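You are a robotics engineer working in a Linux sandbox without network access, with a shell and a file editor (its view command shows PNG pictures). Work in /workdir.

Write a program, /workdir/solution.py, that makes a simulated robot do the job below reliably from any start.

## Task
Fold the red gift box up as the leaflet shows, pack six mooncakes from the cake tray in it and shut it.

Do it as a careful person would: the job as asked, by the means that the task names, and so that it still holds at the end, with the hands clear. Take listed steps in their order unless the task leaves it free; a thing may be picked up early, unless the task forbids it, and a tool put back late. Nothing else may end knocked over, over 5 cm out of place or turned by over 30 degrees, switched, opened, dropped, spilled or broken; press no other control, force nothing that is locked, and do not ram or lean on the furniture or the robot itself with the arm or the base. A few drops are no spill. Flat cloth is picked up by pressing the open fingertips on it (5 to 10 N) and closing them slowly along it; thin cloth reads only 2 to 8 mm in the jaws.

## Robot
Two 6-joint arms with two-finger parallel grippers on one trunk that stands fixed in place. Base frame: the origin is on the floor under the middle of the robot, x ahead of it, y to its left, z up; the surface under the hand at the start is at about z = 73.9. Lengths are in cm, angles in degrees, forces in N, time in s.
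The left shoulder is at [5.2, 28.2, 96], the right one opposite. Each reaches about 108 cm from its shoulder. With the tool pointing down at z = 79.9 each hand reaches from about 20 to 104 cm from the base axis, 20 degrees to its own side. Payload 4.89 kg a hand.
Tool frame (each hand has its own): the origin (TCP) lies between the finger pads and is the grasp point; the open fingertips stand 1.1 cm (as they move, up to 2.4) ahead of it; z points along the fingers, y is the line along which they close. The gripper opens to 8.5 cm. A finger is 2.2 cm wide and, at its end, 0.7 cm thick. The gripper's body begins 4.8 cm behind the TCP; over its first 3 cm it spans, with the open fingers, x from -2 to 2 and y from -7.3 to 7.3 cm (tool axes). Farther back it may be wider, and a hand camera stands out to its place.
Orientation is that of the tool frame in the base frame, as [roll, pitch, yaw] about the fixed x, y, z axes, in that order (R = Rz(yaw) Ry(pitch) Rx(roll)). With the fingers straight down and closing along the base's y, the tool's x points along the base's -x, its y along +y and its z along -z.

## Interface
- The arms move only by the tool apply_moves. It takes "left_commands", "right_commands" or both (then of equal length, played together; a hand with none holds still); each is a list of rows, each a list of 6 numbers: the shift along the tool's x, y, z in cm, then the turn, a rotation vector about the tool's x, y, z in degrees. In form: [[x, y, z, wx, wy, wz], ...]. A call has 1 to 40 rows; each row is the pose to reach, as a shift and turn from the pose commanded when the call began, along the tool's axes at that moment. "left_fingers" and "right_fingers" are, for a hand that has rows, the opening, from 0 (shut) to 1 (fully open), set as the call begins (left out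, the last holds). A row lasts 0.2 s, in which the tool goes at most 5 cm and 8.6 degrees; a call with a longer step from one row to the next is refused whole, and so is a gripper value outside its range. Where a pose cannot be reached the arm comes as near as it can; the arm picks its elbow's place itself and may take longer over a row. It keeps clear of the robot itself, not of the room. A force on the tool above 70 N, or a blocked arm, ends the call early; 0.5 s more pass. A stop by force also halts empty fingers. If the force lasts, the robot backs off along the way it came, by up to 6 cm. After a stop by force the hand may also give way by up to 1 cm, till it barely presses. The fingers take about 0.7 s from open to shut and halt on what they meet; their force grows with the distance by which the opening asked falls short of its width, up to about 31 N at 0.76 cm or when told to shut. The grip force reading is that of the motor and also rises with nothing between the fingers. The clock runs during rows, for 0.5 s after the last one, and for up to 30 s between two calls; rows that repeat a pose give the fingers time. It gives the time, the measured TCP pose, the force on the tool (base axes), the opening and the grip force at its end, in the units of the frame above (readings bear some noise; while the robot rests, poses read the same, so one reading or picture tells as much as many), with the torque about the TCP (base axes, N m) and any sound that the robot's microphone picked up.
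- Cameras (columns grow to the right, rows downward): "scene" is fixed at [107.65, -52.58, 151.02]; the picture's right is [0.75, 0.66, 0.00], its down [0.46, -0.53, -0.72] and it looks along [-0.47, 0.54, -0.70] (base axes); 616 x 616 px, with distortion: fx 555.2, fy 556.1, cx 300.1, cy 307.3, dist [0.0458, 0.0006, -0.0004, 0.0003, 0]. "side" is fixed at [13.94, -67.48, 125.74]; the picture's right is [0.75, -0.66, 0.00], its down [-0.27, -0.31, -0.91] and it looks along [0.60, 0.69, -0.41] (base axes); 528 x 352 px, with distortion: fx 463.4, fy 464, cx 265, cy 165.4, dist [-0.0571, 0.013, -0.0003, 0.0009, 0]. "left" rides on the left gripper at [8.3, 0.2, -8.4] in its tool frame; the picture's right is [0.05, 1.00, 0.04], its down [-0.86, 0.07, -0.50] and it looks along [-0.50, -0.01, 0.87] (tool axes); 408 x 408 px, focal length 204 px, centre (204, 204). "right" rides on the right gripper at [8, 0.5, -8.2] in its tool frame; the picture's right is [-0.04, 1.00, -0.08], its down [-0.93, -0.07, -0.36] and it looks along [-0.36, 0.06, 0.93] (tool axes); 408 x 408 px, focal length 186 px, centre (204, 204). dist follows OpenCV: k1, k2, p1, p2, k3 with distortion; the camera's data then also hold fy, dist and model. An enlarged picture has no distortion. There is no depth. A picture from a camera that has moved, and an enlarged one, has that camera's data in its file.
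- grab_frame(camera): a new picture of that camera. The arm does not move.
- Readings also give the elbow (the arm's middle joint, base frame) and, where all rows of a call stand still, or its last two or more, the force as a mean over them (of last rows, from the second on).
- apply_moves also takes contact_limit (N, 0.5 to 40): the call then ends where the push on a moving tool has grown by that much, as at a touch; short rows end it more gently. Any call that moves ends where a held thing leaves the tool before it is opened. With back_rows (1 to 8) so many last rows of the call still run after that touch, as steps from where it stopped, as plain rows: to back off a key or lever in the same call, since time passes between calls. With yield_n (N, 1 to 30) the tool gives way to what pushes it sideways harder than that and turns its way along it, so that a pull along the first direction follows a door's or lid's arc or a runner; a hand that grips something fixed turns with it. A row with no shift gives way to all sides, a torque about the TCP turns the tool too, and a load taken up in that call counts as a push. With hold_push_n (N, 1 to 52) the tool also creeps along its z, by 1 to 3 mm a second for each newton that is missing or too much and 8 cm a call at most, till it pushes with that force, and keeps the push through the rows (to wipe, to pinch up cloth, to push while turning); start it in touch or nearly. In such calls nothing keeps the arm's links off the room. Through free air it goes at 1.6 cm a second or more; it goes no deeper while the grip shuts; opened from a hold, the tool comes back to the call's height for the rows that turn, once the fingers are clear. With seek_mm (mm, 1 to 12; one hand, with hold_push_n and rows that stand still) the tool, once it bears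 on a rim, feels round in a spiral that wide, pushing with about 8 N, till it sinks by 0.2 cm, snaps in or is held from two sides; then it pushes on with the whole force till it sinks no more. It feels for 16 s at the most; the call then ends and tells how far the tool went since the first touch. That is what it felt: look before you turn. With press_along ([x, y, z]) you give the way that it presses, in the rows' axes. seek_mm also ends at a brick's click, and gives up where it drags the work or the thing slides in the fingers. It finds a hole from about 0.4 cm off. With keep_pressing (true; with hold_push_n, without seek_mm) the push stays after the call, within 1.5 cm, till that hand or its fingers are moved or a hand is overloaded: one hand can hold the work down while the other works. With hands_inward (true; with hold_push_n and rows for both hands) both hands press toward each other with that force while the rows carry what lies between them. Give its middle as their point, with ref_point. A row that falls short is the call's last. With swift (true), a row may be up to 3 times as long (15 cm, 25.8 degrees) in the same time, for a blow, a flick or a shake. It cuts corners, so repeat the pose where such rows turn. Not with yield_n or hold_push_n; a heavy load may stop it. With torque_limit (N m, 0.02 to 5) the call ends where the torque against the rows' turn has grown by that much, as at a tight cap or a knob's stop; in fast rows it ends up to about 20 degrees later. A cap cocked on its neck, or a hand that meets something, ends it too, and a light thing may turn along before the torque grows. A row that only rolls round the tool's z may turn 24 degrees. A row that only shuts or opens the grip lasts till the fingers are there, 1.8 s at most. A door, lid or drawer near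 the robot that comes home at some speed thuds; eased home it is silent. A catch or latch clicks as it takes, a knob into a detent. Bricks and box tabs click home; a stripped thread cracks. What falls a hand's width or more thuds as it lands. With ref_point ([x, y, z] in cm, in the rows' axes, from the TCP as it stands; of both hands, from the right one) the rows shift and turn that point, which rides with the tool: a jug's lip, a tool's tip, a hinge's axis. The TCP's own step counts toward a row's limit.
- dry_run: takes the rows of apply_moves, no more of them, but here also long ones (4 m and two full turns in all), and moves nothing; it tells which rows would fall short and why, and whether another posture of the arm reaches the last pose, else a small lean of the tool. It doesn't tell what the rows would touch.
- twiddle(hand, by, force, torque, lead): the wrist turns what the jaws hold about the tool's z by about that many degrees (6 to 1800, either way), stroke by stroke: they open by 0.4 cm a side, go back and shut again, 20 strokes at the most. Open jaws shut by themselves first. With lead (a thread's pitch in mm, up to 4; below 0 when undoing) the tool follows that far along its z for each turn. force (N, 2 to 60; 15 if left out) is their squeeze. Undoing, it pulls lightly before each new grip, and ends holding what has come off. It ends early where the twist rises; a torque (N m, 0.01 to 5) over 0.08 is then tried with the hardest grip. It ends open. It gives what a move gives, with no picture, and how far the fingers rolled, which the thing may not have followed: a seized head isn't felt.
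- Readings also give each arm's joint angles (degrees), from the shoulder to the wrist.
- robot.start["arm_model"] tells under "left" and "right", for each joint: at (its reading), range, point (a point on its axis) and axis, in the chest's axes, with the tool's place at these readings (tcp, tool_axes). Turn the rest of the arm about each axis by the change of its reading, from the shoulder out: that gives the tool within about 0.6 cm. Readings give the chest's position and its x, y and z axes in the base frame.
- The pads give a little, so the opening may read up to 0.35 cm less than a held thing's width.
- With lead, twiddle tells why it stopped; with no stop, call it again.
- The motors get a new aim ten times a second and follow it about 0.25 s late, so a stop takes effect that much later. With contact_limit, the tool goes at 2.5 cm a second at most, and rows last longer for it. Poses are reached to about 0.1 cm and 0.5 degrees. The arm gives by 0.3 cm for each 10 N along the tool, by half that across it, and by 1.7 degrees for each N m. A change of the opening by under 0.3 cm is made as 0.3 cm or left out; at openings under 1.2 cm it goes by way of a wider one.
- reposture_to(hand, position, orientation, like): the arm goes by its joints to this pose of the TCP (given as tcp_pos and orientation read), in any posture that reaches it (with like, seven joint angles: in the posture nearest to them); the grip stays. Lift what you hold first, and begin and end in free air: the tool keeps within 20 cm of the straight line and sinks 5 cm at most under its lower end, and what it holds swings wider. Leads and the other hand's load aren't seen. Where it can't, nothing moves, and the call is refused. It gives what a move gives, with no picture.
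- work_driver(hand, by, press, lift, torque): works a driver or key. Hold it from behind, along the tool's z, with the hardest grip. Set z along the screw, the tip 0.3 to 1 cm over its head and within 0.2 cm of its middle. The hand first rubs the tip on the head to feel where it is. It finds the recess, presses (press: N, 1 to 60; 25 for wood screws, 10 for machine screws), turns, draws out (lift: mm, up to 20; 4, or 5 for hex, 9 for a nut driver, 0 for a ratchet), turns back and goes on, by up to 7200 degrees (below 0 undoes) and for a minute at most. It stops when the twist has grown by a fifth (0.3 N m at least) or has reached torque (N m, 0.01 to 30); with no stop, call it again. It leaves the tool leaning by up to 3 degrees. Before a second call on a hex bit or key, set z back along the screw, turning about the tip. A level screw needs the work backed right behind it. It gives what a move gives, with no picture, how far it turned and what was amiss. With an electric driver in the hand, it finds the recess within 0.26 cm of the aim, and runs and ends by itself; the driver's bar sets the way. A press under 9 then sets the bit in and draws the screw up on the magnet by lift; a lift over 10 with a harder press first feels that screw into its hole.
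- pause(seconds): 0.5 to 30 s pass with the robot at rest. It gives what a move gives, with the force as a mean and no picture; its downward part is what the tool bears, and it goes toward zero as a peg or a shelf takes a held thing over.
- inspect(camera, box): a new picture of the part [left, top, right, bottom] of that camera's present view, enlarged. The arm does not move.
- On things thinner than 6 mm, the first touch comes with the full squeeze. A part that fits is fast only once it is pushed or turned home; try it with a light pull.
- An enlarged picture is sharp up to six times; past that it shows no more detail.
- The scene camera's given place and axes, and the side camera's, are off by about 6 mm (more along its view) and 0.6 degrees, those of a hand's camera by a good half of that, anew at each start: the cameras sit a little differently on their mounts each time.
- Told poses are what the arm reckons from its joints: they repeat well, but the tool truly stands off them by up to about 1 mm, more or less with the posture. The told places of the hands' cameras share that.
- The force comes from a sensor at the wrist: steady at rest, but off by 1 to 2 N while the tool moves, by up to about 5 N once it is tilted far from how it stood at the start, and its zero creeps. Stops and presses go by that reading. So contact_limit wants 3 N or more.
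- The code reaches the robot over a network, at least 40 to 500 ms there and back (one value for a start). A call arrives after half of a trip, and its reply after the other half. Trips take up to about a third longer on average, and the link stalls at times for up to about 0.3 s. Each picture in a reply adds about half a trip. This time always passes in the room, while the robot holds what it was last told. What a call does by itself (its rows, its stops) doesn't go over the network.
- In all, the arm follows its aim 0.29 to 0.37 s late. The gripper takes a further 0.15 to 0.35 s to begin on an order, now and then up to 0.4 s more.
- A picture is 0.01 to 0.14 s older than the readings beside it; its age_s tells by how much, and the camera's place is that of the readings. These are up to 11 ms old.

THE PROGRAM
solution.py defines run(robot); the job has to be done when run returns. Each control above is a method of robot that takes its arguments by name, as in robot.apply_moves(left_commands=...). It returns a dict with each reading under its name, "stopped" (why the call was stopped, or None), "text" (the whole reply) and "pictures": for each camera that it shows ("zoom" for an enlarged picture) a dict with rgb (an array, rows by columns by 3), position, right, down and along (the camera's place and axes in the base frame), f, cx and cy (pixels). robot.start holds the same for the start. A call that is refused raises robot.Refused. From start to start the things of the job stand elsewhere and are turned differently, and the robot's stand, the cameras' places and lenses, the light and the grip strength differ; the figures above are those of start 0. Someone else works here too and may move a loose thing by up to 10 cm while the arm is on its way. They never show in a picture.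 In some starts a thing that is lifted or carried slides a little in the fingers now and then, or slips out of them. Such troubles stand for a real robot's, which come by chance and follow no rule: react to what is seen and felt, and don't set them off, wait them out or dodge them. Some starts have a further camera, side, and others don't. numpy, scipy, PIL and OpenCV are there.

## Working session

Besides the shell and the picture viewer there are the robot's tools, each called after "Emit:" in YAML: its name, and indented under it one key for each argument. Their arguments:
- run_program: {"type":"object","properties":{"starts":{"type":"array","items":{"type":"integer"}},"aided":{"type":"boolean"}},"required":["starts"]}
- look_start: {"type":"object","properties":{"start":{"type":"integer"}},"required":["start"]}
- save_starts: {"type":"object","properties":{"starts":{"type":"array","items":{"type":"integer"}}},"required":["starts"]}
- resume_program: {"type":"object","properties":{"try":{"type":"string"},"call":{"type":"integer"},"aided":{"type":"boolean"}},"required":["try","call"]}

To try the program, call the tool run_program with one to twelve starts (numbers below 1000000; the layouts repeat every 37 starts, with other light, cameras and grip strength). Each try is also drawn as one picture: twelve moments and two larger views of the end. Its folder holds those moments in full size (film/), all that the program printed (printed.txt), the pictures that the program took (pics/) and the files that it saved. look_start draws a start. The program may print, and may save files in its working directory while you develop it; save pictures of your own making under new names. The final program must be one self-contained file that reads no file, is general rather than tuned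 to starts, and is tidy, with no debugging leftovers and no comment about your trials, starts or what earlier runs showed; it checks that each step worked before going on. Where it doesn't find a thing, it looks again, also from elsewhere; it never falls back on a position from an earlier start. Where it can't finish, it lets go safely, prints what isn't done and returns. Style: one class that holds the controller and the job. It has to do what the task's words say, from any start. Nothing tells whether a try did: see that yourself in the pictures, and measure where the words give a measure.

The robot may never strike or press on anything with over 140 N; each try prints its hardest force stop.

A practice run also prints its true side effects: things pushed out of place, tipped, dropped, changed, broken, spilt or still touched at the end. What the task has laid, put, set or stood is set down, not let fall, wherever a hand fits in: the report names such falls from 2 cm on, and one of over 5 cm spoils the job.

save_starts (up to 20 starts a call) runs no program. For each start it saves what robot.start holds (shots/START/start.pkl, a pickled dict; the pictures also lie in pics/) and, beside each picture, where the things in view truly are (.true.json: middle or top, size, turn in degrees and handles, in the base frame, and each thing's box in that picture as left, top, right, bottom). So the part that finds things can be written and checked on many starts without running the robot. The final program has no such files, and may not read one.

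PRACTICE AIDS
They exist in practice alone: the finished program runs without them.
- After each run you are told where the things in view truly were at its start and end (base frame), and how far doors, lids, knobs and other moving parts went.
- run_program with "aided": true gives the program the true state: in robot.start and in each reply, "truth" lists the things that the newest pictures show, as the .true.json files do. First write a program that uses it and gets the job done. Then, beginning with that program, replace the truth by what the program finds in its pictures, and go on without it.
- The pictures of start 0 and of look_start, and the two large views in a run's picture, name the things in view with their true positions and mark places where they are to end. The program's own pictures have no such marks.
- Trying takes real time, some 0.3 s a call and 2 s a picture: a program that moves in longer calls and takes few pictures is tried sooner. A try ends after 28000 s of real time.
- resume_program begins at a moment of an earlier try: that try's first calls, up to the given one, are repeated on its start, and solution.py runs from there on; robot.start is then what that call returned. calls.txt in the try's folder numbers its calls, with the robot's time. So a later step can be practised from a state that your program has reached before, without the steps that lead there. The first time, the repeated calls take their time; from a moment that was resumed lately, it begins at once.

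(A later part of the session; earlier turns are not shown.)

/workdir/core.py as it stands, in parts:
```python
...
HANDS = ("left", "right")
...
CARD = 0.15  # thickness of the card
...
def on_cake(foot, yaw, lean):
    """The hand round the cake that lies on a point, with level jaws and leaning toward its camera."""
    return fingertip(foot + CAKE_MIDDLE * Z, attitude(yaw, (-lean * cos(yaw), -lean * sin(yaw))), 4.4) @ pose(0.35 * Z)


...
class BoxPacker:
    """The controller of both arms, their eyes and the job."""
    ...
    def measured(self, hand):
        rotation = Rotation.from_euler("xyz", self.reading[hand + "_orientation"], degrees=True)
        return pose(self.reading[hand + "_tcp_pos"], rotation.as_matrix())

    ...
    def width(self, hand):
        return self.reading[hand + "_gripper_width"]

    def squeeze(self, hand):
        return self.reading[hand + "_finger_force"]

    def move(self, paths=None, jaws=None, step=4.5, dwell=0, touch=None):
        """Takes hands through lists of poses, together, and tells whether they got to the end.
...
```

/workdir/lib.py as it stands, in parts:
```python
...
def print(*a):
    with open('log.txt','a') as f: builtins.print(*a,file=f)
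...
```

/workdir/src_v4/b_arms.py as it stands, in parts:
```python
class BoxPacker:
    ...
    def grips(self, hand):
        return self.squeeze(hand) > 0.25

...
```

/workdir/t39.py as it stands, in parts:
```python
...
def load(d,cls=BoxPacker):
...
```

```bash
cd /workdir && python - <<'E'
import pickle,glob,numpy as np,cv2
from PIL import Image
im=np.full((4*220,6*215,3),255,np.uint8)
for r,f in enumerate(sorted(glob.glob('runs/069_*/grips.pkl'))):
    for c,(D,seq) in enumerate(pickle.load(open(f,'rb'))):
        x0,y0=c*215+5,r*220+210
        for k in (0,2,4,6,8): cv2.line(im,(x0,y0-k*20),(x0+205,y0-k*20),(220,220,220),1)
        for k in (0,.2,.4,.6): cv2.line(im,(x0+int((k+.12)*250),y0),(x0+int((k+.12)*250),y0-190),(220,220,220),1)
        P=np.array([[x0+(D+.12-o)*250,y0-np.mean(fr)*20] for o,w,fr in seq]).astype(np.int32); cv2.polylines(im,[P],False,(200,0,0),1)
        P=np.array([[x0+(D+.12-o)*250,y0-80-(w-o)*300] for o,w,fr in seq]).astype(np.int32); cv2.polylines(im,[P],False,(0,0,200),1)
        cv2.putText(im,f[14:18],(x0,y0-190),0,.4,(0,0,0),1)
Image.fromarray(im).save('v/m.png')
D,seq=pickle.load(open('runs/069_start2000/grips.pkl','rb'))[0]
print(' '.join(f'{o:.2f}:{w}/{np.mean(f):.1f}' for o,w,f in seq[8:]))
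E
```

```text
4.50:4.53/0.1 4.49:4.53/0.1 4.47:4.53/0.1 4.46:4.44/0.1 4.44:4.44/0.1 4.42:4.44/0.1 4.41:4.44/0.1 4.39:4.44/0.1 4.38:4.44/0.1 4.37:4.44/0.1 4.35:4.37/1.2 4.33:4.39/0.6 4.32:4.39/0.1 4.30:4.32/0.8 4.29:4.37/0.8 4.28:4.32/1.9 4.26:4.37/1.2 4.25:4.32/1.8 4.23:4.23/0.1 4.21:4.23/0.1 4.20:4.23/0.1 4.18:4.23/0.1 4.17:4.23/0.0 4.16:4.16/1.0 4.14:4.16/0.5 4.12:4.16/0.2 4.11:4.16/0.0 4.09:4.12/1.4 4.08:4.16/0.9 4.07:4.12/1.8 4.05:4.07/0.6 4.04:4.07/0.1 4.02:4.07/0.1 4.00:4.07/0.1 3.99:4.0/1.5 3.98:4.05/0.7 3.96:4.0/1.7 3.94:4.05/1.1 3.93:4.0/2.0 3.92:3.96/0.6 3.90:3.96/0.2 3.88:3.91/1.4 3.87:3.91/0.9 3.85:3.89/1.7 3.84:3.91/0.9 3.83:3.89/2.0 3.81:3.89/2.5
```

View /workdir/v/m.png

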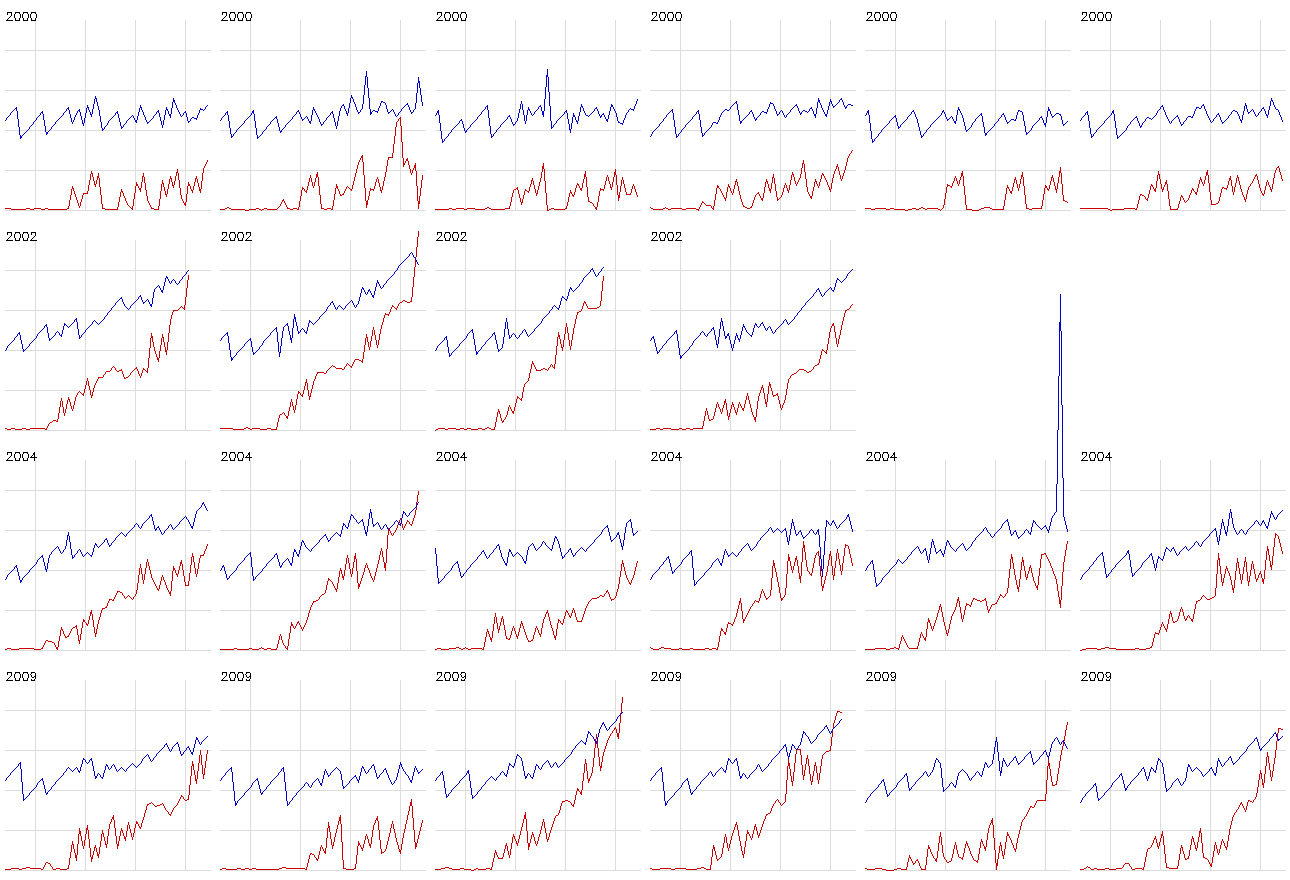

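```bash
cd /workdir && cat > x6.py <<'E'


def run(robot):
    s = BoxPacker.__new__(BoxPacker); s.robot = robot; s.reading = robot.start; s.clicks = 0; h = 'right'
    s.aim = {k: s.measured(k) for k in HANDS}; s.jaws = {}; s.table = 74.49; s.packer = h
    s.move(jaws={h: 5.6}, dwell=2)
    tr = robot.grab_frame(camera=h)['truth']; tr = tr['things'] if isinstance(tr, dict) else tr
    c = min((t for t in tr if t['name'] == 'mooncake'), key=lambda t: np.linalg.norm(np.array(t['centre'][:2]) - [74.8, 8.4])); print(c)
    foot = np.array([*c['centre'][:2], s.table + CARD])
    for d in (25, 55, -5):
        s.move({h: [on_cake(foot + 4 * Z, c['yaw'] + d, 0), on_cake(foot, c['yaw'] + d, 0)]}, {h: 5.5}, dwell=2); out = []
        for o in np.arange(4.75, 4.2, -0.02):
            s.move(jaws={h: o}, dwell=2); out.append(f'{o:.2f}:{s.width(h)}/{s.squeeze(h)}')
            if s.squeeze(h) > 1.2: break
            s.move(jaws={h: o + 0.4}, dwell=1)
        print(d, *out[-7:]); s.move(jaws={h: 5.5}, dwell=2)
E
cat core.py x6.py > solution.py; python - <<'E'
import re,glob,collections,numpy as np
# grip sequences in the dev logs: how far under first contact did each end?
R=collections.Counter(); slipped=[]
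for f in sorted(glob.glob('/workdir/runs/0[56]*/moves.txt')):
    L=[l for l in open(f)]; seq=[]
    for i,l in enumerate(L):
        if l.split()[2]=='grip_cake':
            a=re.findall(r'w([\d.]+)/([\d.-]+)',l); b=re.findall(r'w([\d.]+)/([\d.-]+)',L[i-1])
            k=int(a[1][0]!=b[1][0])
            if float(a[k][0])<float(b[k][0]): seq.append(float(a[k][1]))
        elif seq:
            first=next((j for j,x in enumerate(seq) if x>0.35),None)
            if first is not None and l.split()[2]=='lay_cake':
                n=len(seq)-1-first; R[n]+=1
                after=float(re.findall(r'w([\d.]+)/([\d.-]+)',l)[k][1])
                if after<0.35 and '2007' not in f: slipped.append((f[14:-10],seq[first:]))
            seq=[]
print(sorted(R.items())); print(*slipped,sep='\n')
E
```

```text
[(0, 19), (1, 12), (2, 90), (3, 46), (4, 34), (5, 21), (6, 7), (7, 4), (8, 2), (9, 3), (11, 1), (14, 1), (24, 1)]
('050_start31', [1.2])
('051_start64', [1.1, 0.6, 1.6])
('059_start1068', [0.6, 0.6, 1.3, 0.4, 2.3])
('068_start2000', [0.7, 1.0, 1.1, 0.4, 0.4, 0.0, 0.1, 1.2, 0.8, 23.3])
('068_start2006', [1.1, 0.7, 1.5])
('068_start2006', [0.9, 0.1, 0.4, 0.1, 0.0, 1.6])
('068_start2008', [0.5, 0.1, 0.0, 0.3, 0.4, 0.0, 0.1, 0.3, 0.0, 0.3, 0.0, 0.1, 0.1, 0.0, 0.1, 0.0, 0.1, 0.0, 0.0, 0.3, 0.6, 0.0, 1.0, 0.4, 1.7])
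('068_start2009', [1.1, 0.3, 1.8])
('068_start2009', [0.4, 0.0, 0.8, 0.9, 1.0, 1.6])
```

Emit:
resume_program:
  try: "060_start1068"
  call: 374
  aided: true

```text
start 1068: the program ran to its end; ended at 753 s after 71 calls; force stops 0; side effects: mc cake was dropped, not set down; mooncake was let fall 5 cm into its place; picture: runs/070_start1068/film.png
truly, at the start (base frame, cm): red gift box middle [84.7, 20.2, 74.5], turned 35.0 degrees; mooncake middle [87.9, -17.0, 76.1], turned -22.0 degrees; red gift box inside top [84.6, 20.3, 74.6], turned 35.0 degrees; mooncake middle [84.6, -31.5, 76.1], turned -179.0 degrees; mooncake middle [92.3, -21.7, 76.1], turned 20.0 degrees; mooncake middle [79.0, -27.5, 76.1], turned 8.0 degrees; mooncake middle [88.4, -26.8, 76.1], turned -15.0 degrees; mooncake middle [82.8, -23.1, 76.1], turned 78.0 degrees; red gift box left back ear middle [69.1, 21.1, 74.5], turned to 0.0 degrees (shut 90.0, open 0.0); red gift box left side middle [74.7, 13.2, 74.5], turned to -0.0 degrees (shut 90.0, open 0.0); red gift box left lid wing middle [64.2, 29.7, 74.5], turned to 0.0 degrees (shut 90.0, open 0.0); red gift box left front ear middle [80.4, 5.1, 74.5], turned to -0.0 degrees (shut 90.0, open 0.0); red gift box back wall middle [79.0, 28.2, 74.5], turned to -0.0 degrees (shut 90.0, open 0.0); red gift box lid middle [73.6, 35.9, 74.5], turned to -0.0 degrees (shut 90.0, open 0.0); cake tray middle [85.3, -24.0, 75.0], turned 138.0 degrees; red gift box front wall middle [90.3, 12.1, 74.5], turned to -0.0 degrees (shut 90.0, open 0.0)
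truly, at the end (base frame, cm): red gift box middle [75.0, 8.3, 74.5], turned 5.0 degrees; mooncake middle [80.6, 11.3, 75.9], turned -18.0 degrees; red gift box inside top [75.0, 8.4, 74.6], turned 5.0 degrees; mooncake middle [81.0, 5.9, 75.9], turned 38.0 degrees; mooncake middle [74.8, 8.3, 75.9], turned 32.0 degrees; mooncake middle [79.0, -27.5, 76.1], turned 8.0 degrees; mooncake middle [88.4, -26.8, 76.1], turned -15.0 degrees; mooncake middle [84.6, -31.5, 76.1], turned -179.0 degrees; red gift box inner wall middle [75.5, 1.6, 77.2], turned to 88.7 degrees (shut 90.0, open 0.0); red gift box front wall middle [75.5, 1.1, 77.1], turned to 89.5 degrees (shut 90.0, open 0.0); red gift box wall top middle [75.5, 1.3, 79.7], turned to 90.5 degrees (shut 90.0, open 0.0); red gift box left side middle [65.4, 7.5, 77.1], turned to 89.4 degrees (shut 90.0, open 0.0); red gift box left back ear middle [67.6, 14.6, 77.1], turned to 92.5 degrees (shut 90.0, open 0.0); red gift box left front ear middle [68.8, 0.8, 77.1], turned to 89.6 degrees (shut 90.0, open 0.0); red gift box back wall middle [74.2, 17.8, 75.8], turned to 28.7 degrees (shut 90.0, open 0.0); red gift box right back ear middle [81.3, 15.7, 77.1], turned to 92.8 degrees (shut 90.0, open 0.0)
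truly, parts that move: red gift box left back ear turns from 90 (shut) to 0 (open) degrees: 0 at the start, -39.2 to 172 on the way, 92.5 at the end; red gift box left side turns from 90 (shut) to 0 (open) degrees: -0 at the start, -0 to 154.6 on the way, 89.4 at the end; red gift box left lid wing turns from 90 (shut) to 0 (open) degrees: 0 at the start, 0 to 172 on the way, 90.5 at the end; red gift box left front ear turns from 90 (shut) to 0 (open) degrees: -0 at the start, -39.3 to 171.7 on the way, 89.6 at the end; red gift box back wall turns from 90 (shut) to 0 (open) degrees: -0 at the start, -0.3 to 29.7 on the way, 28.7 at the end; red gift box lid turns from 90 (shut) to 0 (open) degrees: -0 at the start, -0.5 to 8.9 on the way, -0.5 at the end; red gift box front wall turns from 90 (shut) to 0 (open) degrees: -0 at the start, -0 to 90.5 on the way, 89.5 at the end; red gift box right side turns from 90 (shut) to 0 (open) degrees: 0 at the start, 0 to 154 on the way, 89.4 at the end
{'name': 'mooncake', 'centre': [74.8, 8.4, 75.9], 'size': [4.7, 4.7, 2.5], 'yaw': 31.0, 'tilt': 0, 'foot_top_z': [74.6, 77.2]}
25 4.67:4.73/0.1 4.65:4.62/0.6 4.63:4.62/0.1 4.61:4.69/0.1 4.59:4.62/0.8 4.57:4.62/0.2 4.55:4.59/1.3
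55 4.69:4.73/0.2 4.67:4.73/0.1 4.65:4.73/0.0 4.63:4.62/0.6 4.61:4.62/0.1 4.59:4.62/0.0 4.57:4.62/1.4
-5 4.65:4.73/0.1 4.63:4.62/0.7 4.61:4.62/0.0 4.59:4.62/0.1 4.57:4.62/0.8 4.55:4.62/0.3 4.53:4.59/1.7
```

```bash
cd /workdir && ls && cp final_v4.py solution.py && md5sum solution.py && wc -l src/*.py && cat src/g_pack.py
```

```text
__pycache__
build.sh
common.py
core.py
dev.py
drop.py
e1.py
e2.py
e3.py
e4.py
e5.py
e6.py
ends.py
faces.pkl
final_v1.py
final_v2.py
final_v3.py
final_v4.py
full.py
grips.py
layouts.py
leaf.py
lib.py
mock.py
mont.py
old
pics
pk.py
r1.py
r2.py
rep.py
runs
rv.py
shots
show.sh
slips.py
solution.py
src
src_v4
start0
sub.py
t1.py
t10.py
t11.py
t12.py
t13.py
t14.py
t15.py
t16.py
t17.py
t18.py
t2.py
t3.py
t35.py
t36.py
t37.py
t38.py
t39.py
t4.py
t40.py
t41.py
t42.py
t43.py
t44.py
t45.py
t46.py
t47.py
t5.py
t6.py
t7.py
t8.py
t9.py
tab.py
tab2.py
tail.py
v
x1.py
x2.py
x3.py
x4.py
x5.py
x6.py
e575a6c19f32ae41ae566dd73259bf03  solution.py
  277 src/a_head.py
  198 src/b_arms.py
  231 src/c_eyes.py
  119 src/d_room.py
  198 src/e_plan.py
  191 src/f_fold.py
  243 src/g_pack.py
    4 src/z_run.py
 1461 total

    # ---------------------------------------------------------------- packing

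    def in_box(self, point):
        return np.all(np.abs(carry(np.linalg.inv(self.box_frame()), point)[:2]) < (9.6, 7.2))

    def filled(self):
        """For each place in the box, whether a cake has been laid there."""
        return cdist(SLOTS, np.reshape(self.slots, (-1, 3))).all(1)

    def view_cakes(self, middle):
        """Views of a spot on the table from two sides and from afar."""
        hand, views = self.packer, []
        for yaw in (-60, 20):
            self.travel({hand: self.lookout(hand, middle, OUTWARD[hand] * yaw, 20)}, {hand: 8.5})
            views.append(self.snap(hand))
        return [*views, self.snap("scene", np.append(middle[:2], self.table))]

    def find_cakes(self):
        """Looks for the cakes that are not yet in the box, from above their last place and on the way to the box."""
        for middle in (self.tray, (self.tray + self.place[:2]) / 2, carry(self.box_frame(), -25 * Y)[:2]):
            views = self.view_cakes(middle)
            found = [cake for cake in self.spot_cakes(views, middle, 26)
                     if not self.in_box(cake) and self.inland(cake) > 0 and not self.looks_red(views, cake)]
            if found:
                self.cakes = self.measure_cakes(views[:2], found[:len(self.slots)], resize=len(found) >= CAKES)
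                self.tray = np.mean(self.cakes, 0)[:2]
                return
        raise RuntimeError("no further cake is to be found")

    def count_cakes(self):
        """Looks which places in the box are still empty, and notes the cakes that lie where none was laid."""
        views = self.view_cakes(self.place)[:2]
        self.look()
        found = [cake for cake in self.spot_cakes(views, self.place, 12, CARD) if self.in_box(cake)][:CAKES]
        slack = 1.3 if len(found) == CAKES else 0.8
        apart = cdist(np.reshape(found, (-1, 3))[:, :2], carry(self.box_frame(), SLOTS)[:, :2]) > slack
        apart |= ~self.filled()
        self.slots = [slot for slot, empty in zip(SLOTS, apart.all(0)) if empty]
        self.cakes = [cake for cake, astray in zip(found, apart.all(1)) if astray]

    def grasp_for(self, cake, slot):
        """The yaw and lean that reach a cake and its slot and leave the fingers most room, and that room."""
        options = list(itertools.product(np.arange(-90, 91, 15) - 30 * OUTWARD[self.packer], CAKE_LEANS))
        picks = np.array([on_cake(cake + self.table * Z, *option) for option in options])
        drops = [self.box_frame() @ on_cake(slot, slot_yaw(slot), lean) for _, lean in options]
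        opening = self.cake_size[0] + 1.1
        room = self.clearance([Part(self.packer, opening, [*(pose(4 * Z) @ picks), *drops])]).reshape(2, -1).min(0)
        others = [other + self.table * Z for other in self.cakes if other is not cake]
        others += list(carry(self.box_frame(), SLOTS)[self.filled()])
        things = np.vstack([carry(self.box_frame(), self.box_points(self.angles)),
                            *(other + COMPASS * self.cake_size[0] / 2 + 2 * Z for other in others)])
        spheres = self.hand_spheres(self.packer, opening)
        free = [np.min(cdist(carry(pick, spheres[:, :3]), things).min(1) - spheres[:, 3]) for pick in picks]
        effort = [abs(yaw - self.place[2] - slot_yaw(slot)) / 600 + lean / 50 for yaw, lean in options]
        best = np.argmax(3 * np.minimum(room, 0) + np.minimum(free, 0.5) - effort)
        return *options[best], min(room[best], free[best])

    def order_cakes(self):
        """Puts first the cake that is best taken next, and a place that none of the others lies in the way of."""
        def urgency(cake):
            beyond_reach = max(0, -self.posture(self.packer, on_cake(cake + self.table * Z, 0, 0), 0)[2][0])
            return max(0, -self.grasp_for(cake, self.slots[0])[2]), -beyond_reach, np.linalg.norm(cake[:2] - self.place[:2])

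        def crowding(slot):
            return sum(max(0, 5 - np.linalg.norm((carry(self.box_frame(), slot) - cake)[:2])) for cake in self.cakes[1:])

        self.cakes = sorted(self.cakes, key=urgency)
        self.slots = sorted(self.slots, key=crowding)

    def pick_cake(self, slot):
        """Takes the next cake; gives the hand's lean and whether the cake lies face up, or None if it has gone."""
        yaw, lean, _ = self.grasp_for(self.cakes[0], slot)
        cake = self.cakes.pop(0)
        above = self.lifted(on_cake(cake + self.table * Z, yaw, lean), 12)
        self.travel({self.packer: above}, {self.packer: self.cake_size[0] + 1.1})
        for height in (3, 0):
            views = [self.snap(self.packer)]
            seen = [spot for spot in self.spot_cakes(views, cake, 4, cake[2]) if np.linalg.norm(spot - cake) < 1]
            if not seen:
                self.cakes = []
                return None
            cake = self.measure_cakes(views, seen[:1])[0]
            if not self.move({self.packer: [on_cake(cake + (self.table + up) * Z, yaw, lean) for up in (3, height)]}, touch=4):
                raise RuntimeError("the fingers met something beside a cake")
        self.grip_cake()
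        return lean, self.shows_pattern(views[0], cake)

    def grip_cake(self):
        """Narrows the grip till it just holds; jaws asked a millimetre under a cake's width would dent it."""
        for opening in self.cake_size[0] + np.arange(0.27, -0.9, -0.03):
            self.move(jaws={self.packer: opening}, dwell=2)
            if self.squeeze(self.packer) > 1.45:
                return
            self.move(jaws={self.packer: opening + 0.4}, dwell=1)  # the jaws make no small step but by way of a larger one
        raise RuntimeError("the jaws found no cake")

    def holds_cake(self):
        """Whether the jaws still press on the cake; a reading near the noise is taken several times."""
        readings = (self.robot.pause(seconds=0.5)[self.packer + "_finger_force"] for _ in range(4))
        return self.squeeze(self.packer) > 0.65 or np.mean(list(readings)) > 0.3

    def set_down(self, tcp):
        """Eases the hand down to a pose in the box frame and frees the cake; tells whether that was still in the jaws."""
        held = self.holds_cake()
        for height, step, touch in ((1.5, 1.5, None), (0, 0.15, 3)):
            if held:
                self.work({self.packer: [pose(height * Z) @ tcp]}, step=step, touch=touch)
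                held = self.holds_cake()
        self.move(jaws={self.packer: self.jaws[self.packer] + 0.9}, dwell=2)
        return held

    def lay_cake(self, foot, yaw, lean):
        """Carries the held cake to a point of the box frame, low but for the front wall, and sets it down."""
        start = np.linalg.inv(self.box_frame()) @ self.aim[self.packer]
        low, high = TRAY + 2 * CAKE_MIDDLE + 0.8, WALL + 1.3
        crossing = np.array([[foot[0], -12, low], [foot[0], -12, high], [foot[0], -2.6, high]])
        inward = int(self.in_box(carry(self.box_frame(), foot))) - int(self.in_box(self.aim[self.packer][:3, 3]))
        path = [on_cake(stop, yaw, lean) for stop in (*(crossing[::inward] if inward else []), foot + low * Z)]
        start[2, 3] = path[0][2, 3]
        self.work({self.packer: [start, start, *path]}, step=2.5)
        return self.set_down(on_cake(foot, yaw, lean))

    def turning_spot(self):
        """A point before the box and a yaw, in the box frame, that leave room to tip a cake over, or None."""
        box, idle = self.box_frame(), Part(OTHER[self.packer], 8.5, [self.aim[OTHER[self.packer]]])
        solid = np.vstack([carry(box, self.box_points(self.angles)), *self.level_grid(self.place, 6, 2, WALL)]) + 2 * Z
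        spots = np.array(list(itertools.product(range(-21, 19, 3), range(-13, -56, -3), [0])))
        options, rooms = list(itertools.product(spots[self.inland(carry(box, spots)) > 4], range(-120, 121, 20))), []
        for spot, yaw in options:
            way = [on_cake(point + WALL * Z, yaw, 0) for point in np.linspace([spot[0], -12, 0], spot, 4) + 3 * Z]
            sweep = [on_cake(spot + Z, yaw, tilt) for tilt in QUARTER_TURN[::5]]
            rooms.append(self.clearance([Part(self.packer, 6, box @ np.array(way + sweep)), idle], obstacles=solid).min())
        best = np.argmax(np.minimum(rooms, 2) - [np.linalg.norm(spot) / 100 for spot, _ in options])
        return options[best] if rooms[best] > -0.6 else None

    def turn_over(self, spot, yaw, lean):
        """Lays the held cake on a spot, and there tips it onto its rim and on to lie face up."""
        on_rim = spot + (self.cake_size[0] / 2 - CAKE_MIDDLE) * Z
        held = self.lay_cake(spot, yaw, lean)
        for before, after, aside in ((spot, on_rim, 0.35), (on_rim, spot, -0.35)):
            if held:
                deeper = pose([aside, 0, 0.4])  # the pads cover the cake's middle, and their corners clear the table
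                self.work({self.packer: [on_cake(before, yaw, tilt) @ deeper for tilt in QUARTER_TURN[::-1] if tilt < lean]})
                self.grip_cake()
                self.work({self.packer: [on_cake(on_rim + Z / 2, yaw, tilt) @ deeper for tilt in QUARTER_TURN]}, step=1)
                lean = QUARTER_TURN[-1]
                held = self.set_down(on_cake(after, yaw, lean) @ deeper)
        self.withdraw()
        self.cakes = [carry(self.box_frame(), spot) - self.table * Z]

    def pack_cake(self):
        """Takes one cake to an empty place, and looks into the box after a slip or a setback and after the last one."""
        ways = self.packing_ways()
        (index,), _ = self.rate(ways, [self.place])
        self.packer = ways[index][0].hand
        if self.setbacks and not self.cakes:
            self.count_cakes()
        if not self.cakes:
            self.find_cakes()
        self.order_cakes()
        slot = self.slots[0]
        picked = self.pick_cake(slot)
        if picked is None:
            return
        lean, face_up = picked
        if not face_up:
            if spot := self.turning_spot():
                return self.turn_over(*spot, lean)
            print("There is no room to turn a fallen cake face up; it is packed as it lies.")
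        laid = self.lay_cake(slot, slot_yaw(slot), lean)
        if laid:
            del self.slots[0]
        self.withdraw()
        if laid and self.slots:
            self.look()
        else:
            self.count_cakes()

    # ---------------------------------------------------------------- the job

    def do_step(self, name, parts, expected):
        """Works one crease and sees that its panel stays where it should."""
        action, slack = {"side": (self.fold_up, 12), "wing": (self.fold_up, 7), "flap": (self.fold_up, 16),
                         "ear": (self.fold_ear, 20), "front": (self.raise_front, 15), "inner": (self.roll_front, 20),
                         "back": (self.crease_back, 12), "lid": (self.shut_lid, 5)}[name.removesuffix(" wall").split()[-1]]
        self.take_up(parts)
        self.bent.add(name)
        action(name, *parts)
        self.angles[name] = expected
        self.withdraw()
        outermost = "front wall" if name == "inner wall" else name
        self.look([outermost])
        if self.angles[outermost] < expected - slack:
            raise RuntimeError(f"the {name} did not stay folded")
        if name == "inner wall":
            self.angles |= dict.fromkeys(LOCKED, 90)
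            self.bent -= LOCKED
        elif name == "back wall":
            self.bent.discard("flap")
        elif name.endswith(("ear", "wing")):
            self.angles[name] = expected
            self.bent.remove(name)

    def let_go(self):
        """Opens the jaws a little and lifts the hands off the work."""
        self.move(jaws={hand: min(8.5, self.width(hand) + 1.3) for hand in HANDS}, dwell=2)
        self.withdraw()

    def do_job(self):
        """Goes through the leaflet's steps, packing the cakes before the last; after a setback it looks and tries again."""
        self.survey()
        for _ in range(60):
            try:
                name, parts = self.choose(self.stages)
                if name == "lid" and self.slots:
                    self.pack_cake()
                    continue
                self.do_step(name, parts, self.stages[0][name])
                del self.stages[0][name]
                self.stages, self.setbacks = [stage for stage in self.stages if stage], 0
                if not self.stages:
                    return self.travel({})
            except RuntimeError:
                self.setbacks += 1
                if self.setbacks > 5:
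                    raise
                self.let_go()
                self.cakes = []
                self.look([name for name in PANELS if name in self.bent])
                if self.setbacks % 2 == 0:
                    self.chart_table(self.look_round(26))
        raise RuntimeError("the work makes no headway")

    def run(self):
        try:
            self.do_job()
            print("The box is folded, packed with six mooncakes and shut.")
        except (RuntimeError, ValueError, self.robot.Refused) as trouble:
            left = ", ".join(name for stage in self.stages for name in stage)
            print(f"Not done, as {trouble}. Still to fold: {left}. Cakes still to pack: {len(self.slots)}.")
            with contextlib.suppress(RuntimeError, self.robot.Refused):
                self.let_go()
```

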